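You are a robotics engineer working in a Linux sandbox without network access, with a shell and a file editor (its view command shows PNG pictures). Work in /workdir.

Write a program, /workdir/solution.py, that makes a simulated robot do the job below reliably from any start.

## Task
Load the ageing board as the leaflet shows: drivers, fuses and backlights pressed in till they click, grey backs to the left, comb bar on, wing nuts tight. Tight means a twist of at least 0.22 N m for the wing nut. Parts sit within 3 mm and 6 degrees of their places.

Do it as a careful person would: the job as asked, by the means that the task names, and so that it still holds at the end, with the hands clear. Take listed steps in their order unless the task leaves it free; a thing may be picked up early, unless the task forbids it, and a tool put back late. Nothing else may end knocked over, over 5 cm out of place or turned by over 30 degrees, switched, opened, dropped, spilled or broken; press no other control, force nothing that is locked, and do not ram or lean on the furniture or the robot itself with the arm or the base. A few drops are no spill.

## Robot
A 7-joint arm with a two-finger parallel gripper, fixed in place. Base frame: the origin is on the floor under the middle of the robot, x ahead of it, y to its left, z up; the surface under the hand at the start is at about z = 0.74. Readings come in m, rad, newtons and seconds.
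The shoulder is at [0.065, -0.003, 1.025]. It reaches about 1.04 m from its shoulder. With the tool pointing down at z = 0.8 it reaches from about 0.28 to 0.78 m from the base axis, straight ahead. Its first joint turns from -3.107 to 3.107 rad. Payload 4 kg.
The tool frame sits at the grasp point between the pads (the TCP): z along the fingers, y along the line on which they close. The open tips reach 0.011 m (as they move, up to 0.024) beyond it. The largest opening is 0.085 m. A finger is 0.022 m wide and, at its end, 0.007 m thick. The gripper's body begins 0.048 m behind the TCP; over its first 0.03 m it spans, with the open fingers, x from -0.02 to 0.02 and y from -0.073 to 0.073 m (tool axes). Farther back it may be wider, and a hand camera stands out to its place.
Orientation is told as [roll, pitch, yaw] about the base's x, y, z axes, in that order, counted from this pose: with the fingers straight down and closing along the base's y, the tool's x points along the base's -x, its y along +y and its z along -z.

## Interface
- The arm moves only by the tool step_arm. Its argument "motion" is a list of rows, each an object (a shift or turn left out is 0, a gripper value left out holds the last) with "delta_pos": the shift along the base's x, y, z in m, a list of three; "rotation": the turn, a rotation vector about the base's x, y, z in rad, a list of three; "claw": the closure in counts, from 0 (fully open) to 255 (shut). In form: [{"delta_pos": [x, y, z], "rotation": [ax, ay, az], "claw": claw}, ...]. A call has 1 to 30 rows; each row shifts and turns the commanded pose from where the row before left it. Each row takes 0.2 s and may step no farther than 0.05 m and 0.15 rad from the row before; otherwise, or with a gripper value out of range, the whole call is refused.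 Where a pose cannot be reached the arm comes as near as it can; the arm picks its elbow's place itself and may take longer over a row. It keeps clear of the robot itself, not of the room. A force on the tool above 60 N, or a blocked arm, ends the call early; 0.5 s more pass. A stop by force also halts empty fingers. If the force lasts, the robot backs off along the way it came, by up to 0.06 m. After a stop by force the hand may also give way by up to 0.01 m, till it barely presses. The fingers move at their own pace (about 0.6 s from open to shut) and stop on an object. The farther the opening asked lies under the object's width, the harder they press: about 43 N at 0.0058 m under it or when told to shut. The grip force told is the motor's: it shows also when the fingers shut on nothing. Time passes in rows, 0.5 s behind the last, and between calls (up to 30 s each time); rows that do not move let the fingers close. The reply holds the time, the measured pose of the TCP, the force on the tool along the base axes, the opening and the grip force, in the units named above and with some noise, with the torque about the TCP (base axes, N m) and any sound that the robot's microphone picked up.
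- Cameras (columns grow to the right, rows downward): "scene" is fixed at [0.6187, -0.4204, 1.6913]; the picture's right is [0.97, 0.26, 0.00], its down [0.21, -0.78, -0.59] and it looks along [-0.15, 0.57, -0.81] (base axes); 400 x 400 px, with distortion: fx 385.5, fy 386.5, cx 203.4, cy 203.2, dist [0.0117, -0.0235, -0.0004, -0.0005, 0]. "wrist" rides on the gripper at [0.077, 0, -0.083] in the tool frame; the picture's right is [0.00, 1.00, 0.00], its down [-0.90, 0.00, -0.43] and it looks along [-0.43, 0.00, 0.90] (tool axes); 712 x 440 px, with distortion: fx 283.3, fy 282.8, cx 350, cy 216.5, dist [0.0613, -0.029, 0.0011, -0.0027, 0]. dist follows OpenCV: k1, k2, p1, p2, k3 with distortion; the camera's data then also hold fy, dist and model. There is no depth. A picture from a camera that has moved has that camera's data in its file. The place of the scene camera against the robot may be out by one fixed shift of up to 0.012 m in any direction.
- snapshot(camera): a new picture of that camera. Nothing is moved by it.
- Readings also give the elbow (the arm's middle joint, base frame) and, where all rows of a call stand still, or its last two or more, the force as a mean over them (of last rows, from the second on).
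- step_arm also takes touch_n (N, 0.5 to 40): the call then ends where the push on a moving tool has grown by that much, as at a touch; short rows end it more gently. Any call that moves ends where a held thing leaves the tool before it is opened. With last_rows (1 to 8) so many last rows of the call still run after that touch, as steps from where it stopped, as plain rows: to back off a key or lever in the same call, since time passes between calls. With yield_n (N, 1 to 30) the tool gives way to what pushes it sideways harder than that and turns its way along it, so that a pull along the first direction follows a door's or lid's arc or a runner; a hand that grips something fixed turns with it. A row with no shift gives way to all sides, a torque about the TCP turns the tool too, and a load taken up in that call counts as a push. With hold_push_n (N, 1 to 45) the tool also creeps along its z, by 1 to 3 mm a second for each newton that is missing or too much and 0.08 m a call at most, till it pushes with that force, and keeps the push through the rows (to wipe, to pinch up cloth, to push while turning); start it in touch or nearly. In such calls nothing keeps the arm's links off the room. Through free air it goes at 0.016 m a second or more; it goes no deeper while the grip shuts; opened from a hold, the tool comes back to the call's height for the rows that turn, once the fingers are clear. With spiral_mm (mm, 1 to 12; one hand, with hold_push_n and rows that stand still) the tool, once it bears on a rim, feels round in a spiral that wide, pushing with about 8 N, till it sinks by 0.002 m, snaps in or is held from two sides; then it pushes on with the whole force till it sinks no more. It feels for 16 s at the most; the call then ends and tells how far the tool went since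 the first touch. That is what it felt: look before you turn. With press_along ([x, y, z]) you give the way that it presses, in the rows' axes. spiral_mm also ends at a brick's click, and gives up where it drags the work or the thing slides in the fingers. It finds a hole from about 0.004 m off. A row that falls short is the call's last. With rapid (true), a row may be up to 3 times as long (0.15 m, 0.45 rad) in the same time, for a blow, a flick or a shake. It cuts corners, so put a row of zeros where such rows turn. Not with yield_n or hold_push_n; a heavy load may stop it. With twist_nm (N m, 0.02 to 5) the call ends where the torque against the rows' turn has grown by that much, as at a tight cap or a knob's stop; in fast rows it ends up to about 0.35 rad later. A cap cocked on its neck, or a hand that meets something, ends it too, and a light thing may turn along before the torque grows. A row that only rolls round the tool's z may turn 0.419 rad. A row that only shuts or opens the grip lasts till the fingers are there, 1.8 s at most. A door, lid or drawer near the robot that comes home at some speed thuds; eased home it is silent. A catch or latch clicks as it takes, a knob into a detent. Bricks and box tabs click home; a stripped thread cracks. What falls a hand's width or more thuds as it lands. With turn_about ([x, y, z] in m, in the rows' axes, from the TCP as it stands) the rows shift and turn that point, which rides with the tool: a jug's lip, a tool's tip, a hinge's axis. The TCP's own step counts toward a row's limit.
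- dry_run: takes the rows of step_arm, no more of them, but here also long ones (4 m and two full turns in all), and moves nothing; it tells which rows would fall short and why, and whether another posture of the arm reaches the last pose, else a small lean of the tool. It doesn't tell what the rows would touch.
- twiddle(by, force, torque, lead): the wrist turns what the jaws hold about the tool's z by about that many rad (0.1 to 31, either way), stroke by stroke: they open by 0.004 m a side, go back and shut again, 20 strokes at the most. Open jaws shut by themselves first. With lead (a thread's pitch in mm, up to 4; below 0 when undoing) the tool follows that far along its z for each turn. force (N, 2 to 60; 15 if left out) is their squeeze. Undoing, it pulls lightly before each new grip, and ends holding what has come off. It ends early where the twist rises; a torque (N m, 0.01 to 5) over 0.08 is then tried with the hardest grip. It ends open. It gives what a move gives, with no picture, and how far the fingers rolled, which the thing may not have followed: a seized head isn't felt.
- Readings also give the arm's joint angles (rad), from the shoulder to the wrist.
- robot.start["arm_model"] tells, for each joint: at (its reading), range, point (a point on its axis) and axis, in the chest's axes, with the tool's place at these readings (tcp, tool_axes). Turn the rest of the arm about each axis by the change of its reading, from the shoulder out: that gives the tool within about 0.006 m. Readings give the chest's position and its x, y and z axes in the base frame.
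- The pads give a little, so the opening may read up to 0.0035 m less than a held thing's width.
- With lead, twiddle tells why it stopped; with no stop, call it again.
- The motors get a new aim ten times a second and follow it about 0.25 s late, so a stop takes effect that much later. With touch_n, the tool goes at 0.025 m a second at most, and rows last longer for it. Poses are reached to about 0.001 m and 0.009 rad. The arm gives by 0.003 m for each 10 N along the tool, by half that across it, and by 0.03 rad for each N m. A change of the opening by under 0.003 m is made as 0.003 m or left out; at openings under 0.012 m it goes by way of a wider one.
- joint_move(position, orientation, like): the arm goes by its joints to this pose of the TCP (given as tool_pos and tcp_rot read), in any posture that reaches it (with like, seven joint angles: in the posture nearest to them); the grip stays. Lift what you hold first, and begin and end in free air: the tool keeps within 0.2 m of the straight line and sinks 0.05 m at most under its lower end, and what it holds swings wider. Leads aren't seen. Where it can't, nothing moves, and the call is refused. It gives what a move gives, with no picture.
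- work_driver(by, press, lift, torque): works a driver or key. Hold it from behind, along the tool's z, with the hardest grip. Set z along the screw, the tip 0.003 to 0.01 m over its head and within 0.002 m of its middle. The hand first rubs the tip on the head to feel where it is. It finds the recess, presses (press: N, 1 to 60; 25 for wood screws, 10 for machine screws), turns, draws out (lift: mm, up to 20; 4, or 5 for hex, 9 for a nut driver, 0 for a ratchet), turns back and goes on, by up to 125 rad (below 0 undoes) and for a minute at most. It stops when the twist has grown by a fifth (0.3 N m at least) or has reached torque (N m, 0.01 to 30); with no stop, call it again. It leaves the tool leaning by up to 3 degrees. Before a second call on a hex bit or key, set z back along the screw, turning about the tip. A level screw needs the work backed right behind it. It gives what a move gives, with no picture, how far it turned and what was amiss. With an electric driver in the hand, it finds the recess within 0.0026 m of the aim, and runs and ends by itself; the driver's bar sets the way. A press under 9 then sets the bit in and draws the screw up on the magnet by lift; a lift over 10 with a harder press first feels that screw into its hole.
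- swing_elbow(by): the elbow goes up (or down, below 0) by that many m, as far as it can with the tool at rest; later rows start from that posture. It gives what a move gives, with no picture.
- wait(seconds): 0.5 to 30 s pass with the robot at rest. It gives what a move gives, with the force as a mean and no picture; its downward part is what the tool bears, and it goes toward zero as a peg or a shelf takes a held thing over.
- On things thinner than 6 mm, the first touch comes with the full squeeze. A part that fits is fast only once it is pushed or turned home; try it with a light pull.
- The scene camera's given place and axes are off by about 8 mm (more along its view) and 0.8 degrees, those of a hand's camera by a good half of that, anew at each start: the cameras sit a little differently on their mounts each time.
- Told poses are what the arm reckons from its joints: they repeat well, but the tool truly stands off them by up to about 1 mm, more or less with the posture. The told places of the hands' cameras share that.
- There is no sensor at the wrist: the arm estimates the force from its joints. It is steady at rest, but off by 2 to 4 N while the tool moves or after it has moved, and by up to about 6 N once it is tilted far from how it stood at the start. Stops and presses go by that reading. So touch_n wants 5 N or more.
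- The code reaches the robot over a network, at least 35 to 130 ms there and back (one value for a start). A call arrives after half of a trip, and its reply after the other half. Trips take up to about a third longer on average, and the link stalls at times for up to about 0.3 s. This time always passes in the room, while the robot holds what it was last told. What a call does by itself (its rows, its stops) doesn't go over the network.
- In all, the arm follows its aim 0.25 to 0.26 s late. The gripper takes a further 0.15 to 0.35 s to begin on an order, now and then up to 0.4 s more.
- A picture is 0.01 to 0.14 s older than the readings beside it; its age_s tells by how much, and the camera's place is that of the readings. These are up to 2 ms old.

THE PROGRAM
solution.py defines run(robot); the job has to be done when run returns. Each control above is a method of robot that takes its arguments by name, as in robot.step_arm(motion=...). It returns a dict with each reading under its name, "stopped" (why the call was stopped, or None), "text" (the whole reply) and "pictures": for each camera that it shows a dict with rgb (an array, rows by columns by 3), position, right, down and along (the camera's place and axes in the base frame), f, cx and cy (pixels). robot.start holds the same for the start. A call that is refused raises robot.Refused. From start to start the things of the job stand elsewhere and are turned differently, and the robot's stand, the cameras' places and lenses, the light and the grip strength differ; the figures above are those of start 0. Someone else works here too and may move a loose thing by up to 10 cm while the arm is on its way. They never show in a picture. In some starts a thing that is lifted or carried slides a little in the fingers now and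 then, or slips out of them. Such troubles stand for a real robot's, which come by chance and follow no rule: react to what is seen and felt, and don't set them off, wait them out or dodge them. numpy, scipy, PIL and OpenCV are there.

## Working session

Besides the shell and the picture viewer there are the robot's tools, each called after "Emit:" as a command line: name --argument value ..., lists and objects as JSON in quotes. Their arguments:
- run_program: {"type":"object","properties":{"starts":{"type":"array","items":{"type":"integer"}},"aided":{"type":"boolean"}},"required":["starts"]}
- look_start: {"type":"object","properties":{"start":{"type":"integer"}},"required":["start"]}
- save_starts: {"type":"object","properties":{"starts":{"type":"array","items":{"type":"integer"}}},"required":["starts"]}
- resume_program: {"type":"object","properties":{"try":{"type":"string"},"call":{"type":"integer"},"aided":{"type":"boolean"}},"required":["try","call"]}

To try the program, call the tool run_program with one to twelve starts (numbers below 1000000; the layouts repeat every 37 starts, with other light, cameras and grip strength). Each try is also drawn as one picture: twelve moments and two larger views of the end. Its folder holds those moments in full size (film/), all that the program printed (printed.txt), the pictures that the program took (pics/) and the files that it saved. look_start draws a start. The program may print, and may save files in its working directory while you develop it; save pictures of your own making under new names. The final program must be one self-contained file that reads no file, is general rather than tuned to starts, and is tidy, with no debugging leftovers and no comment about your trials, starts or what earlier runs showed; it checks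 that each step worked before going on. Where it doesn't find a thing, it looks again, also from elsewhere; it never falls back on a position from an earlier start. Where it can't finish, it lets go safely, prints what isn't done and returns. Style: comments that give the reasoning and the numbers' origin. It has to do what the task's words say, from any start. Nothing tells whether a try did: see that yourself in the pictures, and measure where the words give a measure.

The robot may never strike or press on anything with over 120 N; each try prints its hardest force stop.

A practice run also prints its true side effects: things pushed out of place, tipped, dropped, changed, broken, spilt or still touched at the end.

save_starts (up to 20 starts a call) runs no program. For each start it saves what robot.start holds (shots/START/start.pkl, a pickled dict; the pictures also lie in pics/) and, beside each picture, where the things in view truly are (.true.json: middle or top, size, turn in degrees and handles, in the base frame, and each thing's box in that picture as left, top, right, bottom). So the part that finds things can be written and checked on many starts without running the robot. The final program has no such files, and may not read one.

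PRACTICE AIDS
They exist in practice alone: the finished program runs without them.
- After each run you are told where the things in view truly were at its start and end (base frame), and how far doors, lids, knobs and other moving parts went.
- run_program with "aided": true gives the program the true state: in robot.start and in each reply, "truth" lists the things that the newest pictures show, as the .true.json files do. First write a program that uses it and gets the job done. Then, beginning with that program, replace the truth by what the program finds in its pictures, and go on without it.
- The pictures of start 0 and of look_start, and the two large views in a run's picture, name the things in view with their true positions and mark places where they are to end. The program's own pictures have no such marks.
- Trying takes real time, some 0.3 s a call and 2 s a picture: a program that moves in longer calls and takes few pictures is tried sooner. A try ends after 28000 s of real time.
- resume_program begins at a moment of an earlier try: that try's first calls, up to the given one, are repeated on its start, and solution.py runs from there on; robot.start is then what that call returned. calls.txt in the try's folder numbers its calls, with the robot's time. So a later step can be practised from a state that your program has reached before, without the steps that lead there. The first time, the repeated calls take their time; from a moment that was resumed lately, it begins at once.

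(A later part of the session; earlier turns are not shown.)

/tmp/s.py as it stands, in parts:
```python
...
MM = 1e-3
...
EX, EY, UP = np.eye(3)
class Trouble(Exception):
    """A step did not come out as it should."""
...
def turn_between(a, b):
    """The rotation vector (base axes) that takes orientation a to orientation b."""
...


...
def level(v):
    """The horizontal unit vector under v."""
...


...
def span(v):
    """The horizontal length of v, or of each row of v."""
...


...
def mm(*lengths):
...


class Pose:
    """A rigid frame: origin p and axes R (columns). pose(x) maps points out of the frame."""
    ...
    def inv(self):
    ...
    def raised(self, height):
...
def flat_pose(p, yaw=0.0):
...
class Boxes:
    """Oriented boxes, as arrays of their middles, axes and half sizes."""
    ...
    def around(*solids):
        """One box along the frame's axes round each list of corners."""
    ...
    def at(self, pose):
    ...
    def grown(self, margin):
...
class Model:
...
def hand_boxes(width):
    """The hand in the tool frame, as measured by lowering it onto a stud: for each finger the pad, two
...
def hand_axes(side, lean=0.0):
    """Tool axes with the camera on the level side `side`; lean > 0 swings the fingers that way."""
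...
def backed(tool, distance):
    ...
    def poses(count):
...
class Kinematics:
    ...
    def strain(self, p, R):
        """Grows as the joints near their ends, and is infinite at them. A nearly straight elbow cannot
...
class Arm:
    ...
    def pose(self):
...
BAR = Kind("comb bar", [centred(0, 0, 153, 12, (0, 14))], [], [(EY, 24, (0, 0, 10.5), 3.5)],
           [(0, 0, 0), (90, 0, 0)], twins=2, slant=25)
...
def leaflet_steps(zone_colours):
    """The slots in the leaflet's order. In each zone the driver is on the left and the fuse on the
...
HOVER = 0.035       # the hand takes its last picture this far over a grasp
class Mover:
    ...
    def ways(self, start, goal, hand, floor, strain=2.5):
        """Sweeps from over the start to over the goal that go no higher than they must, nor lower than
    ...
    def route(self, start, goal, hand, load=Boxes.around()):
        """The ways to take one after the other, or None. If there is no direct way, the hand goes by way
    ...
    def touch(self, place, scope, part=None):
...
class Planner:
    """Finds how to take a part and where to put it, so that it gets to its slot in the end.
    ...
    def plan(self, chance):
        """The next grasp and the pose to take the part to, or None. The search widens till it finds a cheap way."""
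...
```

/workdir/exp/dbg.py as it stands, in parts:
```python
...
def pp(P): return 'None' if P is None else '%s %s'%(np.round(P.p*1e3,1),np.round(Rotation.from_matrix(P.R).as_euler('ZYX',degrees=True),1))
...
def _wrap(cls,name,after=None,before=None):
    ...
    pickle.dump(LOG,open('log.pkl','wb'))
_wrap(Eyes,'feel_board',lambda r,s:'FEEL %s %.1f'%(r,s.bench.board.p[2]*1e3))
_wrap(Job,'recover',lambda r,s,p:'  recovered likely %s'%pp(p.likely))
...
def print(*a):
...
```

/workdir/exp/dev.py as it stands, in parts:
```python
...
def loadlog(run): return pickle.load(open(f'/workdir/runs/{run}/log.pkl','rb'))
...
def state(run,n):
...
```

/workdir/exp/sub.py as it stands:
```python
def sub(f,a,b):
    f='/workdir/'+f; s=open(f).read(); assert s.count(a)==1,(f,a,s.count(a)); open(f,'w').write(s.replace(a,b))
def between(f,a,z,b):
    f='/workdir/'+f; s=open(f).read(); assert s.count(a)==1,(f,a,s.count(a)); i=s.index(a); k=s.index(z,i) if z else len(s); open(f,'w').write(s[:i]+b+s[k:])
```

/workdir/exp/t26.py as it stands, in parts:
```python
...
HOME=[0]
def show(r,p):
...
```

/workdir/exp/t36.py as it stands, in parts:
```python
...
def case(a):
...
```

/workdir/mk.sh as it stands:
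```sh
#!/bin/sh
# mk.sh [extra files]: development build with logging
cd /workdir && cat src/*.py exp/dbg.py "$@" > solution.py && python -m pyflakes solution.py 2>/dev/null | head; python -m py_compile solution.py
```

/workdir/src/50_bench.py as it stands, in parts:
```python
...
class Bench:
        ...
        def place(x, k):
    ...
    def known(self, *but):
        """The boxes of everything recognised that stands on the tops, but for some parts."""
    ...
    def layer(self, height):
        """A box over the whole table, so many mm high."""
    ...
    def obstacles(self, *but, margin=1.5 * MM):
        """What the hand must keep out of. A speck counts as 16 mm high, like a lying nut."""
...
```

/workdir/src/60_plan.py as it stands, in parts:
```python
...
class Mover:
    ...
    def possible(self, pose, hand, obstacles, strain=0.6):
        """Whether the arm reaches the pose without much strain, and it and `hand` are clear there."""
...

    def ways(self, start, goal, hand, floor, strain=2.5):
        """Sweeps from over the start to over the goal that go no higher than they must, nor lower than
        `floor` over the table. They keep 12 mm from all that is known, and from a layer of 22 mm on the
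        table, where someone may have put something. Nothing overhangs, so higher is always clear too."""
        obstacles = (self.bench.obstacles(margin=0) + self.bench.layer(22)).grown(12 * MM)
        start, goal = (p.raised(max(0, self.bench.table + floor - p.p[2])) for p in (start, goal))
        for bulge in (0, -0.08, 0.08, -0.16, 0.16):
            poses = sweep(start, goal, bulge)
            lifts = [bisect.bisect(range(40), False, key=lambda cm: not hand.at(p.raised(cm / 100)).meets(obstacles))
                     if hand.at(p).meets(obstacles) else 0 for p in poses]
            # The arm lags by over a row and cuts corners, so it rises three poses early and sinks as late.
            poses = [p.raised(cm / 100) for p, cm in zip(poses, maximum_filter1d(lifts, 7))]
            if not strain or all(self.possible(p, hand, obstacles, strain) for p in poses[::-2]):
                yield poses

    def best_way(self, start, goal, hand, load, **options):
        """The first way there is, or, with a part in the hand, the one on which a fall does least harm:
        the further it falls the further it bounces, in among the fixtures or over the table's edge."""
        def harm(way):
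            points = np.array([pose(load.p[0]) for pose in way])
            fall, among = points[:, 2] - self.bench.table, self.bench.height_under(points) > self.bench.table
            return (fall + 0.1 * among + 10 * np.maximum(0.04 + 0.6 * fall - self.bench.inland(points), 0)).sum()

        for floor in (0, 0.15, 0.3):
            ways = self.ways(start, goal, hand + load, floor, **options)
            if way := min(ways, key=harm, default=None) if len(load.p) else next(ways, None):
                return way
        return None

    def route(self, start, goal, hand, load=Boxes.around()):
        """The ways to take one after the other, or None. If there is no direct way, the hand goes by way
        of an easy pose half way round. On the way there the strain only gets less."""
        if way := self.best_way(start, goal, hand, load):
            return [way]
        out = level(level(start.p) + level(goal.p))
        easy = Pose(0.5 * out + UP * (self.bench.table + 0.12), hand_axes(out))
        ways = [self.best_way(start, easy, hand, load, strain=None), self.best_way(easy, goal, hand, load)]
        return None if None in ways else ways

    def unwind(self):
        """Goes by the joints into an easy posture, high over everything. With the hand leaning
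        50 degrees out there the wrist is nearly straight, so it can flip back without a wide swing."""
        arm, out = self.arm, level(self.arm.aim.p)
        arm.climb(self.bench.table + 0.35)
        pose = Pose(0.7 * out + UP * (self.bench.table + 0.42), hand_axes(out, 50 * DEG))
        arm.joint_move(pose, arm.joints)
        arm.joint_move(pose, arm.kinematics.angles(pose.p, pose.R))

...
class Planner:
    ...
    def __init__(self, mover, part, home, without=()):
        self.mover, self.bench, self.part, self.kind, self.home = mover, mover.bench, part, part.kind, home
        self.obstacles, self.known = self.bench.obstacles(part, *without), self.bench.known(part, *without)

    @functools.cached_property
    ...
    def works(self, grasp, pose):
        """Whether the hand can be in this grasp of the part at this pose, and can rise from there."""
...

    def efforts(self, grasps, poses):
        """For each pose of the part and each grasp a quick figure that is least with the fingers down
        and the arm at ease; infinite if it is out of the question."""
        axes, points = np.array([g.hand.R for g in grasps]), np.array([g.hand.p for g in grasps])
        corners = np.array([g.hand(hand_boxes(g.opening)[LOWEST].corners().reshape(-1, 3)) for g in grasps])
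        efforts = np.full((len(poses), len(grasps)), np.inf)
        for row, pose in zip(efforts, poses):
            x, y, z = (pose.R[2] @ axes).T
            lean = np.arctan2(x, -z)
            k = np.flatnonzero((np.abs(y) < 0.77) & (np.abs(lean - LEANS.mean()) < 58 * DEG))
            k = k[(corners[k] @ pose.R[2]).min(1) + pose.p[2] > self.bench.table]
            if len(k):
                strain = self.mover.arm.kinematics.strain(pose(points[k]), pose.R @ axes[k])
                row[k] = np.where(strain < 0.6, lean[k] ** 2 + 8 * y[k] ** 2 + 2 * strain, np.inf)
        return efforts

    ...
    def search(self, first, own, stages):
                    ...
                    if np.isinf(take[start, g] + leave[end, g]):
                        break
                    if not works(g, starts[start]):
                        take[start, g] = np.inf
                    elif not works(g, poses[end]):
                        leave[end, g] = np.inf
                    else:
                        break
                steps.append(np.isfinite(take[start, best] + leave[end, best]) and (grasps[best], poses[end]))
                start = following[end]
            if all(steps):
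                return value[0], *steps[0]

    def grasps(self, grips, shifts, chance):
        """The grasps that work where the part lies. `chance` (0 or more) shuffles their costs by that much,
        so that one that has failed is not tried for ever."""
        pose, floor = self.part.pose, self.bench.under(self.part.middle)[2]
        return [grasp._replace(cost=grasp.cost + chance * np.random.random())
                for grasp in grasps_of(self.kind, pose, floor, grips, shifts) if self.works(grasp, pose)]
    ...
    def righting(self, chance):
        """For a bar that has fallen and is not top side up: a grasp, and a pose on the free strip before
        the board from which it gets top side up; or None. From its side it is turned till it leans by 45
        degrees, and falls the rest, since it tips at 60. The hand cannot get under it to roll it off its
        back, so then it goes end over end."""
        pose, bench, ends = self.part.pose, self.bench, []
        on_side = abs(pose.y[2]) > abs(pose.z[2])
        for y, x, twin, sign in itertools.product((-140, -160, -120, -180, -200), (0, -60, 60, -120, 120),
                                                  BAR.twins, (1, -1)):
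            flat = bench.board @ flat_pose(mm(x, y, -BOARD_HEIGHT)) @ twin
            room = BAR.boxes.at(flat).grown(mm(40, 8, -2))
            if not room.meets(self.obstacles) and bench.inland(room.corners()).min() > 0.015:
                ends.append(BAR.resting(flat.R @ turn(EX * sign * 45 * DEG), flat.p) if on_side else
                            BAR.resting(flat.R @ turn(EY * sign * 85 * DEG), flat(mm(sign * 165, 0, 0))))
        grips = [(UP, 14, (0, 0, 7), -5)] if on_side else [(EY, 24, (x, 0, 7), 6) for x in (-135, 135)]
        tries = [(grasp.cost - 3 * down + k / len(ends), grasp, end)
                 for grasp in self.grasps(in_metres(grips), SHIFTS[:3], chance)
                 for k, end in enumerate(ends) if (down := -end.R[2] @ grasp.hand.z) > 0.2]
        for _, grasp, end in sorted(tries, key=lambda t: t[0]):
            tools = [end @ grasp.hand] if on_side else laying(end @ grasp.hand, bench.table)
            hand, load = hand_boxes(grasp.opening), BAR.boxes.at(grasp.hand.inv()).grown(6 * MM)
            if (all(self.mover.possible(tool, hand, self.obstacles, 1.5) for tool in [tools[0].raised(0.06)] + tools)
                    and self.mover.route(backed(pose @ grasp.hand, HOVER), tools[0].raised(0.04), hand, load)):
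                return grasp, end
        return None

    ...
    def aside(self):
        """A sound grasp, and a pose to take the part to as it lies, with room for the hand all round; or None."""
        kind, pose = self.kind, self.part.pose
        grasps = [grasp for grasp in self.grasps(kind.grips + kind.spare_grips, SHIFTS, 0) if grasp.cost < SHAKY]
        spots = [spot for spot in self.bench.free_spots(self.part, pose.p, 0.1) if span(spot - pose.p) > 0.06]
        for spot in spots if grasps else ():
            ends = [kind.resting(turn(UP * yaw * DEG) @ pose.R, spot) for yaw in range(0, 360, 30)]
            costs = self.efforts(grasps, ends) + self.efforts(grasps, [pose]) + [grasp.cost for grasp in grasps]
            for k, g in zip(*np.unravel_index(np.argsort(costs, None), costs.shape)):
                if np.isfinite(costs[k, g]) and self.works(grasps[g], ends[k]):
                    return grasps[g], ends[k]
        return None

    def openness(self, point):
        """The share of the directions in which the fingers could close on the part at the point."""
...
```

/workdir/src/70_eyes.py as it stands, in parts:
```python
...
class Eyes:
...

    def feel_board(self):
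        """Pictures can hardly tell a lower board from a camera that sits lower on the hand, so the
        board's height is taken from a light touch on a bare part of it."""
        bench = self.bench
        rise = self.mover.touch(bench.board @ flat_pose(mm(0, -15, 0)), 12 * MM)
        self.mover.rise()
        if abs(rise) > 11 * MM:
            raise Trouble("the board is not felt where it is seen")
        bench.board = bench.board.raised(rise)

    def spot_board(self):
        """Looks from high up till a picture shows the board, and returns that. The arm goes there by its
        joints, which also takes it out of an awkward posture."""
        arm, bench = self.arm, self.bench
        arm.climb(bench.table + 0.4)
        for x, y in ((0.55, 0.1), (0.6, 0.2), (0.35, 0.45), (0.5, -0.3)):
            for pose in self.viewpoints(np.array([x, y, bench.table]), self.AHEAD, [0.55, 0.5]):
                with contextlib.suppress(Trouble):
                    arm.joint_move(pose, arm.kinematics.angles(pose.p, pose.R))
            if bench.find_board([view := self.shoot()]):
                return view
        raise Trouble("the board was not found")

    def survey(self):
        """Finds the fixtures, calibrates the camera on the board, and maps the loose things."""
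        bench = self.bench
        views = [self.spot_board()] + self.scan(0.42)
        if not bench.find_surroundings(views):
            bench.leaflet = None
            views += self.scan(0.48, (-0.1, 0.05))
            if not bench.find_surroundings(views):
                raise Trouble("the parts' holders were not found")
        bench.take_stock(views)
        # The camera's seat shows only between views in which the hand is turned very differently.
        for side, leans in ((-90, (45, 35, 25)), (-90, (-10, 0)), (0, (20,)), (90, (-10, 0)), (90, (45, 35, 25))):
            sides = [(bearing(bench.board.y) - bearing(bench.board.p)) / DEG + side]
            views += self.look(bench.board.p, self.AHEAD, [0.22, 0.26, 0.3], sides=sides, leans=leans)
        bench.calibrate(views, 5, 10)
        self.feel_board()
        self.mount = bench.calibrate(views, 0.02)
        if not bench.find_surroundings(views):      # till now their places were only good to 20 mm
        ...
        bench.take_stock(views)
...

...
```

```bash
cd /workdir && python - <<'E'
exec(open('exp/sub.py').read())
between('src/70_eyes.py','    def feel_board(self):','    def spot_board(self):','''    def felt_board(self):
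        """Pictures can hardly tell a lower board from a camera that sits lower on the hand, and may be
        2 mm off. So the board's height is taken from a light touch on a bare part of it."""
        for _ in range(3):
            rise = self.mover.touch(self.bench.board @ flat_pose(mm(0, -15, 0)), 6 * MM)
            self.mover.rise()
            if abs(rise) < 5 * MM:
                return self.bench.board.raised(rise)
        raise Trouble("the board is not felt where it is seen")

''')
sub('src/70_eyes.py','        self.feel_board()\n','        bench.board = self.felt_board()\n')
sub('exp/dbg.py',"_wrap(Eyes,'feel_board',lambda r,s:'FEEL %s %.1f'%(r,s.bench.board.p[2]*1e3))","_wrap(Eyes,'felt_board',lambda r,s:'FEEL %.1f'%(r.p[2]*1e3))")
E
awk '/#47[0-9] /{f=1} f{print} /#520 /{exit}' runs/065_start306/log.txt | grep -v "^    #in" | cut -c1-210 | head -90; cat exp/t36.py | head -40
```

```text
    #470 4{'touch_n': 7} t=964 p=[301.2 363.7 765.8] e=[0.1 0.1 0.5] er=[-0.1 -0.   0.1] F=[-0.4 -0.4  3.1] Tz=-0.06 w=0.0 
    #471 30{'touch_n': 8} t=970 p=[325.6 387.8 765.4] e=[-0.9 -1.3  0.1] er=[-0.1 -0.1  0.1] F=[-0.7 -0.1 -0.5] Tz=-0.06 w=0.0 
    #472 30{'touch_n': 8} t=977 p=[348.8 411.7 765.8] e=[-3.2 -2.8  0.5] er=[-0.1 -0.1  0.1] F=[ 0.7  0.  -0.5] Tz=-0.1 w=0.0 
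    #473 30{'touch_n': 8} t=983 p=[372.7 435.5 765.9] e=[-4.7 -4.5  0.6] er=[ 0.  -0.   0.1] F=[ 0.  -0.6  0.7] Tz=-0.17 w=0.0 
    #474 10{'touch_n': 8} t=986 p=[380.3 443.8 765.8] e=[-5.6 -4.6  0.5] er=[ 0.  -0.   0.1] F=[ 0.1 -0.3  1.1] Tz=-0.05 w=0.0 
    #475 4 t=987 p=[379.  441.7 765.7] e=[-4.8 -4.6  0.4] er=[-0.1 -0.1  0.1] F=[ 1.31 -0.21  0.16] Tz=0.0 w=0.0 
    #476 6 t=989 p=[383.8 446.3 799.7] e=[-0.2 -0.3 -0.3] er=[0. 0. 0.] F=[-0.32 -0.56  0.41] Tz=0.24 w=0.0 
  examine for orange backlight at [423. 484. 743.]
    #477 4 t=991 p=[384.  446.8 810.3] e=[0.1 0.2 0.4] er=[-0.  0.  0.] F=[-0.34 -0.81  0.83] Tz=-0.06 w=0.0 
    #478 12 t=994 p=[353.6 577.6 853.9] e=[ 0.2 -0.7 -0.6] er=[ 0.  0. -0.] F=[ 0.53 -1.03 -0.07] Tz=-0.09 w=85.1 
    #479 11 t=997 p=[396.  629.7 808.3] e=[-0.4 -0.  -0.3] er=[ 0.  -0.1  0. ] F=[-1.35 -1.3   1.81] Tz=0.13 w=85.1 
    #480 11 t=1000 p=[393.8 591.7 812.6] e=[ 0.1  0.1 -0. ] er=[-0.2 -0.2  0. ] F=[-0.46 -0.04  1.09] Tz=0.13 w=85.1 
    #481 picture
    #482 7 t=1002 p=[419.4 485.7 812.5] e=[ 0.2 -0.3 -0.1] er=[-0.2 -0.2  0. ] F=[-1.23 -0.84  1.35] Tz=0.03 w=85.1 
    #483 picture
    #484 7 t=1004 p=[314.5 459.  811.9] e=[ 0.6 -0.6 -0.7] er=[-0.1  0.   0. ] F=[-0.89 -1.17 -0.23] Tz=-0.01 w=85.1 
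    #485 swing q=[ 1.42  0.81  0.36  1.51  0.    0.89 -1.71]
    #486 picture
  match #481 orange backlight g=1 n=0 score 0.66 [380.5 446.  741.2] [-45.8  -0.  -90. ]  (0.3s)
  match #481 orange backlight g=20 n=185 score 0.97 [441.6 505.3 741.2] [-45.8  -0.   90. ]  (1.2s)
  ENTER orange backlight [441.6 505.3 741.2] [-45.8  -0.   90. ] (0.0s)
  plan backlight w=38/48 d=1.9 yaw -5 lean 15 roll -0 -> stage yaw -59 lean 15 at [502. 594. 744.] tilt 90 (3.5s)
    #487 15 t=1015 p=[426.  490.8 820.8] e=[-0.   0.7  0.6] er=[-0.3  0.1 -0.1] F=[-1.65 -0.56  0.89] Tz=-0.06 w=48.3 
    #488 4 t=1016 p=[426.3 490.7 799.9] e=[ 0.3  0.6 -0.3] er=[-0.3  0.1 -0.1] F=[-1.78 -1.1   2.38] Tz=0.05 w=48.3 
    #489 picture
  refit #489 backlight share 0.93 moved [ 0.1 -0.1  0.1] rot [ 0.  -0.   0.1]  (0.0s)
    #490 4 t=1018 p=[425.8 489.8 790.2] e=[-0.3 -0.2 -0.2] er=[ 0.2  0.2 -0.2] F=[-1.4  -1.02  2.88] Tz=0.0 w=48.3 
    #491 8{'touch_n': 7} t=1020 p=[426.2 490.1 763.4] e=[0.2 0.1 2.1] er=[ 0.1  0.1 -0.2] F=[-2.9 -1.9  3.7] Tz=-0.18 w=48.3 
    #492 2 t=1022 p=[426.4 490.6 765. ] e=[0.4 0.6 3.7] er=[ 0.2 -0.1 -0.1] F=[-2.86 -2.64  5.21] Tz=-0.1 w=38.1 
    #493 6 t=1024 p=[426.2 490.7 796.4] e=[0.2 0.7 0.1] er=[ 0.1 -0.  -0.1] F=[-1.63  0.14 -0.05] Tz=0.0 w=38.1 
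  !! Mover.go: Trouble('there is no clear way for the hand')
  !! Job.set_down: Trouble('there is no clear way for the hand')
PRINT At the orange backlight 1: there is no clear way for the hand.
    #494 2 t=1026 p=[426.2 490.7 796.4] e=[0.1 0.6 0.1] er=[ 0.1 -0.  -0.1] F=[-1.75  0.2  -0.24] Tz=-0.01 w=38.1 
  refuge origin (0.2s)
    #495 4 t=1028 p=[426.  490.1 806.5] e=[-0.1 -0.   0.2] er=[ 0.1 -0.  -0.1] F=[-1.87 -1.05 -1.16] Tz=-0.15 w=38.1 
    #496 4 t=1029 p=[426.5 490.8 815.2] e=[-0.   0.3  0.2] er=[ 0.   0.1 -0.1] F=[-2.76  1.23 -0.24] Tz=-0.23 w=38.1 
    #497 4 t=1030 p=[426.9 490.4 805.3] e=[ 0.4 -0.1  0.3] er=[ 0.   0.1 -0.1] F=[-0.87  1.55  2.39] Tz=-0.2 w=38.1 
    #498 picture
  in_hand #498 foot d(tool)=[-0.1 -0.4  0.1] rot [ 0.1 -0.3 -0. ] share 0.99/0.99  (0.1s)
    #499 4 t=1032 p=[426.9 490.4 797.1] e=[0.2 0.3 0.1] er=[-0.1 -0.1 -0. ] F=[-1.49 -1.23  2.17] Tz=-0.04 w=38.1 
    #500 10{'touch_n': 7} t=1035 p=[427.3 490.5 764.9] e=[0.5 0.3 6.9] er=[ 0.2 -0.1  0. ] F=[-2.2 -0.9  3.1] Tz=-0.03 w=38.1 ['touch']
  sink True d=[ 0.6  0.4 -0.1] (0.0s)
    #501 2 t=1036 p=[426.9 490.3 764.8] e=[ 0.1  0.1 -0.1] er=[ 0.2 -0.1  0. ] F=[-1.93 -0.76  2.25] Tz=0.02 w=47.7 
    #502 6 t=1038 p=[426.5 489.9 799.7] e=[-0.2 -0.3 -0.2] er=[ 0.2 -0.1  0. ] F=[-0.98 -0.01  1.22] Tz=-0.23 w=47.7 
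  recovered likely [441.6 505.2 741.3] [-45.7   0.   90. ] (0.6s)
  examine for orange backlight at [411. 476. 741.]
    #503 4 t=1040 p=[426.4 490.5 819.6] e=[-0.3  0.3 -0.3] er=[ 0.2 -0.1  0. ] F=[-0.25 -1.18  0.97] Tz=0.03 w=47.7 
    #504 14 t=1043 p=[381.3 583.  810.9] e=[-0.1 -0.1 -0.3] er=[0.1 0.1 0. ] F=[-0.23  0.    0.26] Tz=-0.07 w=85.1 
    #505 picture
    #506 7 t=1045 p=[407.3 477.8 811.1] e=[-0.2  0.1 -0.1] er=[0.2 0.1 0.1] F=[-0.99 -0.48 -0.9 ] Tz=0.15 w=85.1 
    #507 picture
    #508 7 t=1048 p=[302.6 450.7 811.1] e=[ 0.3  0.  -0.1] er=[0.2 0.1 0.1] F=[ 1.07 -0.5   0.8 ] Tz=-0.08 w=85.1 
    #509 picture
  match #505 orange backlight g=1 n=0 score 0.91 [442.3 505.9 741.2] [-45.5   0.   90. ]  (0.3s)
  ENTER orange backlight [442.3 505.9 741.2] [-45.5   0.   90. ] (0.0s)
  plan backlight w=38/48 d=1.9 yaw -4 lean 15 roll -0 -> stage yaw -59 lean 15 at [502. 594. 744.] tilt 90 (2.6s)
    #510 15 t=1055 p=[426.9 489.9 830.2] e=[ 0.1 -0.8 -0. ] er=[-0.1  0.1  0.1] F=[-1.02 -1.    1.22] Tz=-0.18 w=48.3 
    #511 4 t=1057 p=[427.3 490.1 800. ] e=[ 0.5 -0.6 -0.2] er=[-0.2  0.1 -0. ] F=[-0.5  -0.39  0.05] Tz=0.07 w=48.3 
    #512 picture
  refit #512 backlight share 0.94 moved [0.  0.1 0.1] rot [ 0. -0.  0.]  (0.0s)
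    #513 4 t=1058 p=[426.8 490.9 790.7] e=[0.  0.2 0.3] er=[-0.1  0.1 -0. ] F=[-1.28  0.03  0.76] Tz=-0.02 w=48.3 
    #514 8{'touch_n': 7} t=1060 p=[427.  490.9 763. ] e=[0.2 0.1 1.7] er=[-0.1  0.1  0.1] F=[-2.9 -0.8  5.1] Tz=0.05 w=48.3 
    #515 2 t=1062 p=[426.8 491.4 765. ] e=[0.  0.6 3.7] er=[ 0.1 -0.1  0.1] F=[-3.32 -1.18  6.29] Tz=-0.05 w=38.1 
    #516 6 t=1064 p=[426.8 490.2 796.7] e=[ 0.  -0.6  0.4] er=[ 0.  -0.   0.1] F=[-1.11 -0.66  1.07] Tz=-0.05 w=38.1 
  !! Mover.go: Trouble('there is no clear way for the hand')
  !! Job.set_down: Trouble('there is no clear way for the hand')
PRINT At the orange backlight 1: there is no clear way for the hand.
    #517 2 t=1066 p=[426.8 490.2 796.5] e=[ 0.  -0.5  0.1] er=[ 0.  -0.   0.1] F=[-0.94 -0.57  0.99] Tz=-0.07 w=38.1 
  refuge origin (0.2s)
    #518 4 t=1068 p=[427.  490.9 806.6] e=[0.2 0.2 0.2] er=[ 0.  -0.   0.1] F=[ 0.34 -2.69 -0.16] Tz=0.0 w=38.1 
    #519 4 t=1069 p=[426.9 490.8 814.4] e=[-0.2 -0.3 -0.6] er=[-0.1  0.1  0.1] F=[-0.65 -1.25  0.6 ] Tz=-0.04 w=38.1 
    #520 4 t=1071 p=[427.1 491.6 805. ] e=[-0.   0.5 -0. ] er=[-0.1  0.1  0.1] F=[-0.58 -2.06  1.46] Tz=0.11 w=38.1 
# t36.py run:n ... : why there is no plan (first NOPLAN at or after picture n)
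__name__='x'
import os
exec(open('/workdir/exp/np.py').read()); exec(open('/workdir/exp/t26.py').read().split("exec(open('/workdir/exp/dev.py').read())")[1].split("if __name__")[0])
def case(a):
    run,n=a.split(':'); run=run.replace('s','_start'); n=int(n); k=None
    for l in open(f'/workdir/runs/{run}/log.txt'):
        m=re.match(r'    #(\d+) picture',l)
        if m: k=int(m[1])
        if l.startswith('== '): slot=l[3:].strip()
        if l.startswith('  ENTER') and k>=n: break
    ns=[e['n'] for e in loadlog(run) if e['n']>=k]
    return scene(run,k,slot,parse_pose(l))
if 'quiet' not in globals():
  ims=[]
  for a in sys.argv[1:]:
    j,p,slot=case(a); b=j.bench; HOME[0]=b.board@slot.pose; P=Planner(j.mover,p,HOME[0])
    G=list(grasps_of(p.kind,p.pose,b.under(p.middle)[2],p.kind.grips+p.kind.spare_grips,SHIFTS))
    t=time.time(); d=P.topple() or P.shove(); t=time.time()-t
    print(a,p.kind.name,pp(p.pose),'spots',len(P.spots),'holders',len(b.empty_holders(p)),len(G),collections.Counter(why(P,g,p.pose) for g in G).most_common(5),show(P.plan(0),p),d and ((d[1]*1e3).round(),round(stance(d[0])[1]/DEG)),'%.0fs'%t)
    im=topview(j,p,float(os.environ.get("W",0.15)),float(os.environ.get("S",1100)),d and p.kind.boxes.at(p.pose.shifted(d[1]))+hand_boxes(MM)[[0,4,9]].at(d[0])); cv2.putText(im,a,(5,20),0,0.5,(0,0,255),1); ims.append(im)
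  montage(ims,4)
```

```bash
cd /workdir && cat > exp/t94.py <<'E'
quiet=1
exec(open('/workdir/exp/t36.py').read())
for a in sys.argv[1:]:
    j,p,slot=case(a); b=j.bench; HOME[0]=b.board@slot.pose; P=Planner(j.mover,p,HOME[0])
    t=time.time(); r=P.plan(0); print(a,show(r,p),r and pp(r[1]),'%.1fs'%(time.time()-t))
    if not r: continue
    g,end=r; pose=p.pose; p.pose=None
    hand,load=hand_boxes(g.width),p.kind.boxes.at(g.hand.inv()).grown(2*MM)
    s,e=backed(pose@g.hand,HOVER),(end@g.hand).raised(0.04)
    t=time.time(); w=j.mover.route(s,e,hand,load); print('route',w and len(w),'%.1fs'%(time.time()-t))
    for way in j.mover.ways(s,e,hand+load,0,None):
        print([(round(q.p[2],2),round(float(j.arm.kinematics.strain(q.p,q.R)),1)) for q in way[::2]])
E
python exp/t94.py 065s306:486; grep -c "no clear way" runs/0[4-6]*/log.txt | grep -v ":0"
```

```text
065s306:486 w=38/48 d=1.9 yaw -5 lean 15 roll -0 -> stage yaw -59 lean 15 tilt 90 [502.1 594.5 744.2] [-97.5   0.   90. ] 2.9s
route None 0.5s
[(np.float64(0.88), 0.0), (np.float64(0.91), 0.0), (np.float64(0.93), 0.0), (np.float64(0.94), 0.1), (np.float64(0.94), inf)]
[(np.float64(0.82), 0.0), (np.float64(0.84), 0.0), (np.float64(0.84), 0.0), (np.float64(0.84), 0.0), (np.float64(0.91), 0.1), (np.float64(0.93), 0.1), (np.float64(0.93), inf)]
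[(np.float64(0.86), 0.0), (np.float64(0.93), 0.0), (np.float64(0.93), 0.0), (np.float64(0.93), 0.4), (np.float64(0.93), inf), (np.float64(0.88), inf), (np.float64(0.93), inf), (np.float64(0.93), inf)]
[(np.float64(0.87), 0.0), (np.float64(0.9), 0.0), (np.float64(0.9), 0.0), (np.float64(0.9), 0.0), (np.float64(0.9), 0.0), (np.float64(0.9), 0.0), (np.float64(0.91), 0.1), (np.float64(0.91), 0.1), (np.float64(0.9), 0.1), (np.float64(0.93), 0.1), (np.float64(0.93), inf)]
[(np.float64(0.88), 0.0), (np.float64(0.93), 0.0), (np.float64(0.93), 0.0), (np.float64(0.93), inf), (np.float64(0.93), inf), (np.float64(0.8), inf), (np.float64(0.8), inf), (np.float64(0.81), inf), (np.float64(0.81), inf), (np.float64(0.81), inf), (np.float64(0.93), inf), (np.float64(0.93), inf)]
runs/047_start243/log.txt:2
runs/050_start245/log.txt:9
runs/058_start27/log.txt:10
runs/065_start306/log.txt:12
```

```bash
cd /workdir && python - <<'E'
exec(open('exp/sub.py').read())
sub('src/60_plan.py','''    def efforts(self, grasps, poses):''','''    def carries(self, grasp, pose, end):
        """Whether the hand has a way on which to take the part from the pose to the end."""
        return self.mover.route(backed(pose @ grasp.hand, HOVER), (end @ grasp.hand).raised(0.04),
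                                hand_boxes(grasp.opening), self.kind.boxes.at(grasp.hand.inv()).grown(6 * MM))

    def efforts(self, grasps, poses):''')
sub('src/60_plan.py','''                steps.append(np.isfinite(take[start, best] + leave[end, best]) and (grasps[best], poses[end]))
                start = following[end]
            if all(steps):
                return value[0], *steps[0]
''','''                steps.append(np.isfinite(take[start, best] + leave[end, best]) and (grasps[best], poses[end]))
                start = following[end]
            if all(steps):
                grasp, goal = steps[0]
                if self.carries(grasp, first, goal):
                    return value[0], grasp, goal
                # Grasps within 20 degrees of this one would fare no better on the way to that place.
                alike = [k for k, g in enumerate(own) if np.linalg.norm(turn_between(g.hand.R, grasp.hand.R)) < 0.35]
                leave[np.ix_([span(pose.p - goal.p) < 0.06 for pose in poses], alike)] = np.inf
''')
sub('src/60_plan.py','''            hand, load = hand_boxes(grasp.opening), BAR.boxes.at(grasp.hand.inv()).grown(6 * MM)
            if (all(self.mover.possible(tool, hand, self.obstacles, 1.5) for tool in [tools[0].raised(0.06)] + tools)
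                    and self.mover.route(backed(pose @ grasp.hand, HOVER), tools[0].raised(0.04), hand, load)):
''','''            if (all(self.mover.possible(tool, hand_boxes(grasp.opening), self.obstacles, 1.5)
                    for tool in [tools[0].raised(0.06)] + tools) and self.carries(grasp, pose, end)):
''')
sub('src/60_plan.py','''                if np.isfinite(costs[k, g]) and self.works(grasps[g], ends[k]):
                    return grasps[g], ends[k]
''','''                if np.isfinite(costs[k, g]) and self.works(grasps[g], ends[k]):
                    if self.carries(grasps[g], pose, ends[k]):
                        return grasps[g], ends[k]
                    break
''')
E
python exp/t94.py 065s306:486 | cut -c1-200 | head -3; grep -n "no clear way" -B12 runs/058_start27/log.txt | grep "ENTER\|plan\|picture\|!!" | head -30;  grep -n "no clear way" -B12 runs/050_start245/log.txt | grep "ENTER\|plan\|picture\|!!" | head -12; sed -n 1,60p exp/mc4.py
```

```text
065s306:486 w=38/48 d=1.8 yaw -5 lean 20 roll -0 -> stage yaw -59 lean 20 tilt 90 [422.5 660.1 744.2] [-89.9   0.   90. ] 4.0s
route 1 0.2s
[(np.float64(0.81), 0.3), (np.float64(0.81), 0.0), (np.float64(0.82), 0.1), (np.float64(0.81), 0.1)]
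206-  ENTER white spacer tube [ 80.6 639.5 740.9] [35.4 -0.   0. ] (0.0s)
208-  plan NONE [927.8 223.5 747.6] [-115.    0.  -90.] (3.2s)
209-  plan NONE [927.8 223.5 747.6] [-115.    0.  -90.] (3.2s)
210-  plan NONE [927.8 223.5 747.6] [-115.    0.  -90.] (3.3s)
211-  plan NONE [927.8 223.5 747.6] [-115.    0.  -90.] (3.3s)
215:  !! Mover.go: Trouble('there is no clear way for the hand')
216:  !! Job.shove: Trouble('there is no clear way for the hand')
226-    #146 picture
228-    #148 picture
230-  ENTER white driver [927.7 223.8 747.6] [-115.    0.  -90.] (0.0s)
231-  plan NONE [927.7 223.8 747.6] [-115.    0.  -90.] (3.2s)
232-  plan NONE [927.7 223.8 747.6] [-115.    0.  -90.] (3.3s)
233-  plan NONE [927.7 223.8 747.6] [-115.    0.  -90.] (3.3s)
234-  plan NONE [927.7 223.8 747.6] [-115.    0.  -90.] (3.1s)
238:  !! Mover.go: Trouble('there is no clear way for the hand')
239:  !! Job.shove: Trouble('there is no clear way for the hand')
1040-  plan spacer tube w=18/28 d=10.9 yaw 43 lean 0 roll -0 -> HOME yaw -6 lean 0 at [672. 260. 763.] tilt 0 (0.6s)
1044-    #656 picture
1050:  !! Mover.go: Trouble('there is no clear way for the hand')
1051:  !! Job.line_up: Trouble('there is no clear way for the hand')
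1052:  !! Job.insert: Trouble('there is no clear way for the hand')
34-    #29 picture
36-  ENTER blue comb bar [ 786.3 -229.9  751.7] [-15.1  -0.   90. ] (0.0s)
37-  plan comb bar w=14/20 d=5.0 yaw 2 lean 20 roll 0 -> stage yaw 110 lean 27 at [421. 209. 749.] tilt 45 (0.1s)
39-    #31 picture
45:  !! Mover.go: Trouble('there is no clear way for the hand')
46:  !! Job.set_down: Trouble('there is no clear way for the hand')
84-    #59 picture
87-  ENTER blue comb bar [ 785.2 -146.3  751.8] [-13.2   0.   90. ] (0.0s)
88-  plan comb bar w=14/20 d=5.5 yaw -2 lean 15 roll -0 -> stage yaw 117 lean 21 at [449. 152. 749.] tilt 45 (0.1s)
90-    #61 picture
96:  !! Mover.go: Trouble('there is no clear way for the hand')
97:  !! Job.set_down: Trouble('there is no clear way for the hand')
exec(open('/workdir/exp/mc2.py').read())
RUNS=['039_start%d'%s for s in (163,186,187,191,192,193)]+['040_start197']
for seed in range(int(sys.argv[1]),int(sys.argv[2]),2):
    rng=np.random.default_rng(seed)
    j,p,slot=setup(RUNS[seed%len(RUNS)],19); b=j.bench
    b.keep_specks(np.zeros(len(b.specks),bool))
    while True:
        q=b.plate.p+np.append(rng.uniform(-0.17,0.17,2),0)
        if span(q-b.plate.p)>0.17 or span(q)>0.925: continue
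        P=NUT.resting(turn(UP*rng.uniform(0,6.28))@NUT.rests[rng.choice([2,3,4])],b.under(q))
        if NUT.boxes.at(P).grown(-2.5*MM).meets(b.known(p)+b.tops()) or b.inland(q[None])[0]<0.03: continue
        break
    p.pose=P; p.measured=True
    print(seed,'r=%.3f'%span(p.middle),(b.plate.inv()(p.middle)[:2]*1e3).round(),*simulate(j,p,slot,seed),flush=True)
```

```bash
cd /workdir && python - <<'E'
exec(open('exp/sub.py').read())
sub('src/60_plan.py','''    def ways(self, start, goal, hand, floor, strain=2.5):''','''    def ways(self, start, goal, hand, floor, without, strain=2.5):''')
sub('src/60_plan.py','''(self.bench.obstacles(margin=0) + self.bench.layer(22))''','''(self.bench.obstacles(*without, margin=0) + self.bench.layer(22))''')
sub('src/60_plan.py','''    def best_way(self, start, goal, hand, load, **options):''','''    def best_way(self, start, goal, hand, load, *options):''')
sub('src/60_plan.py','''hand + load, floor, **options)''','''hand + load, floor, *options)''')
between('src/60_plan.py','''    def route(self, start''','''    def unwind(self):''','''    def route(self, start, goal, hand, load=Boxes.around(), without=()):
        """The ways to take one after the other, or None; the parts in `without` count as gone. If there is no
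        direct way, the hand goes by an easy pose half way round. On the way there the strain only gets less."""
        if way := self.best_way(start, goal, hand, load, without):
            return [way]
        out = level(level(start.p) + level(goal.p))
        easy = Pose(0.5 * out + UP * (self.bench.table + 0.12), hand_axes(out))
        ways = [self.best_way(start, easy, hand, load, without, None), self.best_way(easy, goal, hand, load, without)]
        return None if None in ways else ways

''')
sub('src/60_plan.py','''        self.obstacles, self.known = self.bench.obstacles(part, *without), self.bench.known(part, *without)
''','''        self.without = part, *without
        self.obstacles, self.known = self.bench.obstacles(*self.without), self.bench.known(*self.without)
''')
between('src/60_plan.py','''    def carries(self''','''    def efforts(self''','''    def carries(self, grasp, pose, end):
        """Whether the hand has a way on which to take the part from the pose to the end."""
        hand, load = hand_boxes(grasp.width), self.kind.boxes.at(grasp.hand.inv()).grown(3 * MM)
        start, goal = backed(pose @ grasp.hand, HOVER), (end @ grasp.hand).raised(0.04)
        return self.mover.route(start, goal, hand, load, self.without) is not None

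''')
E
cat > exp/t95.py <<'E'
# all logged plans: does the route check change them?
quiet=1
exec(open('/workdir/exp/t36.py').read())
_c=Planner.carries; N=[0,0,0.]
def carries(s,*a):
    t=time.time(); r=_c(s,*a); N[r]+=1; N[2]+=time.time()-t; return r
Planner.carries=carries
for run in sys.argv[1:]:
    run=run.split('/')[1]; lines=open(f'/workdir/runs/{run}/log.txt').readlines(); tot=0
    for i,l in enumerate(lines):
        if l.startswith('== '): name=l[3:].strip()
        if l.startswith('  plan') and 'NONE' not in l:
            nx=[m for m in lines[i:i+14] if m.startswith('  refit')]
            if not nx: continue
            n=int(nx[0].split()[1][1:]); j=state(run,n); b=j.bench
            slot=[s for s in leaflet_steps(b.zone_colours) if s.name==name][0]
            ps=[p for p in b.parts if (p.kind,p.colour,p.fitted)==(slot.kind,slot.colour,False) and p.pose]
            if not ps: continue
            p=ps[0]; N[:]=0,0,0.; r=Planner(j.mover,p,b.board@slot.pose).plan(0); tot+=N[2]
            HOME[0]=b.board@slot.pose
            if N[0] or not r: print(run,n,name,N,show(r,p),'| was',l.strip(),flush=True)
    print(run,'%.0fs'%tot,flush=True); loadlog.cache_clear()
E
(timeout 560 python exp/t95.py runs/065* > /tmp/a1 2>&1 & timeout 560 python exp/t95.py runs/058* runs/059* runs/060* > /tmp/a2 2>&1; wait); cat /tmp/a1 /tmp/a2
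```

```text
065_start296 7s
065_start297 5s
065_start298 4s
065_start299 5s
065_start300 6s
065_start301 7s
065_start302 6s
058_start27 121 white driver [0, 0, 0.0] None | was plan spacer tube w=18/28 d=10.7 yaw 35 lean 30 roll 0 -> HOME yaw 37 lean 30 at [ 80. 640. 741.] tilt 0 (0.4s)
058_start27 656 right spacer tube [3, 1, 2.7257468700408936] w=18/28 d=10.8 yaw 43 lean 25 roll 0 -> HOME yaw 24 lean 25 tilt 0 | was plan spacer tube w=18/28 d=10.9 yaw 43 lean 0 roll -0 -> HOME yaw -6 lean 0 at [672. 260. 763.] tilt 0 (0.6s)
058_start27 684 right spacer tube [3, 1, 2.5014700889587402] w=18/28 d=10.8 yaw 88 lean -25 roll -0 -> HOME yaw -96 lean -25 tilt 0 | was plan spacer tube w=18/28 d=10.9 yaw -2 lean 5 roll -0 -> HOME yaw -6 lean 5 at [672. 260. 763.] tilt 0 (0.3s)
058_start27 11s
058_start64 223 white driver [0, 0, 0.0] None | was plan spacer tube w=18/28 d=10.7 yaw 35 lean 30 roll 0 -> HOME yaw -16 lean 30 at [180. 740. 740.] tilt 0 (0.4s)
058_start64 8s
059_start101 116 white driver [0, 0, 0.0] None | was plan spacer tube w=18/28 d=10.7 yaw 35 lean 30 roll 0 -> HOME yaw -16 lean 30 at [180. 740. 740.] tilt 0 (0.2s)
059_start101 7s
059_start71 7s
```

```bash
cd /workdir && ./mk.sh && cp -r src old/src_066 && python sm.py 065 | cut -c1-700
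```

```text
## 065_start296 t 2242 unwinds 0 forcestops 0 
  orange card 1 #415: (w3 d10.9 -0>-0H) slip#422 x0.95 (w38 d3.9 -15>10s) slip#442 x0.93 (w38 d2.4 0>-0s) x0.99 (w38 d1.7 65>-25s) (w3 d10.9 -5>-5H) 
  left wing nut #617: (w38 d6.7 -20>42s) x0.79 (w38 d10.7 0>-0H) !is not on its stud#663 x0.48 x0.40 x x x0.83 (w38 d6.0 -42r50>-15s) x0.81 (w38 d10.7 0>-0H) 
  right wing nut #857: (w37 d3.1 0>-0s) x0.89 (w37 d3.2 0>64s) slip#886 x0.83 NOPLAN SHOVE x0.79 (w37 d3.5 0>1s) x0.81 (w37 d3.6 -0>63s) x0.80 (w38 d10.7 -0>-0H) 
## 065_start297 t 1662 unwinds 0 forcestops 0 
## 065_start298 t 1623 unwinds 0 forcestops 0 
  left wing nut #539: NOPLAN SHOVE x0.79 (w38 d6.8 -0>-1s) x0.80 (w38 d4.3 55>-38s) x0.76 (w38 d10.7 -0>-0H) 
## 065_start299 t 1811 unwinds 0 forcestops 0 
  white driver #98: (w24 d10.8 5>5s) x0.90 (w30 d4.2 55>-35s) !is not in the fingers as i#141 x0.96 (w30 d5.0 65>-26s) x0.90 (w14 d11.0 50>-40H) 
  comb bar #590: (w24 d5.7 -10>-10H) slip#600 x0.81 (w24 d6.2 -5>-5H) 
## 065_start300 t 2095 unwinds 0 forcestops 0 
  green card 1 #385: (w3 d10.9 -0>-0H) slip#391 x0.96 (w3 d10.9 -0r-5>-0H) 
  left wing nut #590: (w38 d7.6 -15>47s) x0.78 (w38 d10.7 -0>-0H) slip#624 x0.36 x0.39 x x x0.73 (w38 d4.0 40>-19s) x0.85 (w38 d4.3 -40>54s) x0.84 (w38 d10.7 -0>-0H) 
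  right wing nut #854: (w38 d6.2 -35>27s) x0.85 (w38 d10.7 0>-0H) slip#893 x0.87 (w38 d10.7 0>-0H) 
## 065_start301 t 1843 unwinds 0 forcestops 0 
  white driver #95: (w24 d9.9 20>20s) slip#102 x0.96 (w30 d4.6 50>-40s) x0.91 (w14 d11.0 50>-40H) 
  orange driver #213: (w30 d5.3 15>15s) x0.95 (w24 d9.2 60>-30H) slip#249 x0.91 (w24 d10.1 22r28>-14H) 
  fuse white zone #284: (w5 d9.2 -5>-5H) slip#292 x0.79 (w19 d4.0 5>5s) x0.85 (w19 d3.1 55>-35s) (w5 d10.0 -0>0H) 
  orange card 2 #542: (w3 d10.9 0>0H) slip#548 x0.95 (w3 d10.6 5r-5>5H) 
  right wing nut #782: NOPLAN SHOVE x0.89 (w37 d3.4 0>63s) x0.86 (w38 d10.7 -0>0H) 
## 065_start302 t 1652 unwinds 0 forcestops 0 
  right wing nut #667: NOPLAN SHOVE x0.81 (w37 d3.3 -30>33s) slip#693 x0.88 (w38 d4.4 -40>54s) x0.78 (w38 d10.7 -0>-0H) 
## 065_start303 t 3247 unwinds 0 forcestops 0 
  white driver #88: (w22 d3.6 15>15s) !is not in the fingers as i#95 x0.91 (w24 d10.8 5>5s) x0.87 (w30 d5.0 65>-25s) x0.86 (w14 d11.0 50>-40H) miss miss miss !does not go in#201 slip#205 x0.85 (w14 d11.0 65>-25s) x0.89 (w14 d11.0 50>-40H) slip#250 x0.79 (w14 d11.0 60>-29s) !something keeps the finger#272 x0.83 ...FAILED
  green driver #419: (w24 d10.7 -5>-5s) !is not where it was#424 x0.80 (w24 d10.6 5>5s) slip#439 x0.87 (w24 d9.4 65>-25H) !is not where it was#454 x0.91 (w24 d9.2 60>-30H) !is not where it was#467 x0.91 (w24 d9.2 60>-30H) !is not where it was#480 x0.88 (w24 d7.7 65>-25H) SHOVE x0.92 (w24 d7.9 -0>-0s) !is not in the fingers as i#512 x0.82 (w24 d9.4 65>-25H) ...FAILED
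  orange driver #580: (w30 d6.6 0>0s) !is not in the fingers as i#586 x0.90 (w24 d10.7 5>5s) x0.56 x0.47 x0.45 x0.50 FAILED 
  white driver #727: x0.84 (w14 d11.0 50>-40s) x0.84 (w14 d11.0 50>-39H) !is not where it was#769 x0.81 (w14 d9.2 45>-44H) !is not where it was#782 x0.86 (w14 d10.9 50>-39H) !is not where it was#795 x0.82 (w14 d8.9 45>-44H) !is not where it was#808 x0.86 (w14 d10.9 45>-44H) !is not where it was#820 x0.79 (w14 d10.7 50>-40H) SHOVE x0.87 (w14 d10.7 45>-45H) ...FAILED
  green driver #988: x0.38 x0.42 x0.37 x0.32 x0.34 x0.36 x0.45 x0.38 x0.46 x0.48 x x0.45 x0.43 x x0.34 x FAILED 
  orange driver #1216: x0.61 x0.48 x0.52 x0.48 FAILED 
## 065_start304 t 1667 unwinds 0 forcestops 0 
  orange card 1 #430: (w3 d10.9 0>-0H) slip#436 x0.93 (w38 d10.6 -10>-14H) 
## 065_start305 t 1749 unwinds 0 forcestops 0 
  orange card 1 #447: (w3 d10.9 0>-0H) slip#453 x0.93 (w38 d9.5 -15>-12H) 
  right wing nut #713: (w38 d3.6 -10>52s) SHOVE x0.82 NOPLAN SHOVE x0.85 NOPLAN SHOVE x0.77 (w38 d8.8 -0>-0H) 
## 065_start306 t 2576 unwinds 0 forcestops 0 
  orange card 1 #446: (w3 d10.9 -0>-0H) slip#454 x0.94 NOPLAN SHOVE x0.97 (w38 d1.9 15>15s) !there is no clear way for #493 x0.91 (w38 d1.9 15>15s) !there is no clear way for #516 x0.93 (w38 d1.8 15>15s) !there is no clear way for #539 x0.92 (w38 d1.9 15>15s) !there is no clear way for #561 x0.87 (w38 d1.9 15>15s) SHOVE x0.86 (w38 d2.4 0>-0s) ...noshove
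  left wing nut #774: (w38 d1.9 10>-21s) SHOVE x0.76 (w37 d3.2 -30>34s) !is not in the fingers as i#793 x0.77 (w37 d3.9 -0>63s) x0.79 (w38 d10.7 0>-0H) 
  right wing nut #941: (w38 d2.3 -10>52s) SHOVE x0.81 (w37 d2.6 -15>-16s) SHOVE x0.88 (w37 d3.3 -10>65s) !is not in the fingers as i#973 x0.84 (w38 d6.0 -5>-5s) x0.89 (w38 d2.7 50>-44s) !is not in the fingers as i#1012 x0.84 NOPLAN SHOVE x0.79 (w38 d1.6 -0r16>63s) !is not in the fingers as i#1047 x0.78 (w37 d4.2 -0>64s) x0.79 ...(w38 d9.1 -0>-0H)
## 065_start307 t 1701 unwinds 0 forcestops 0 
```

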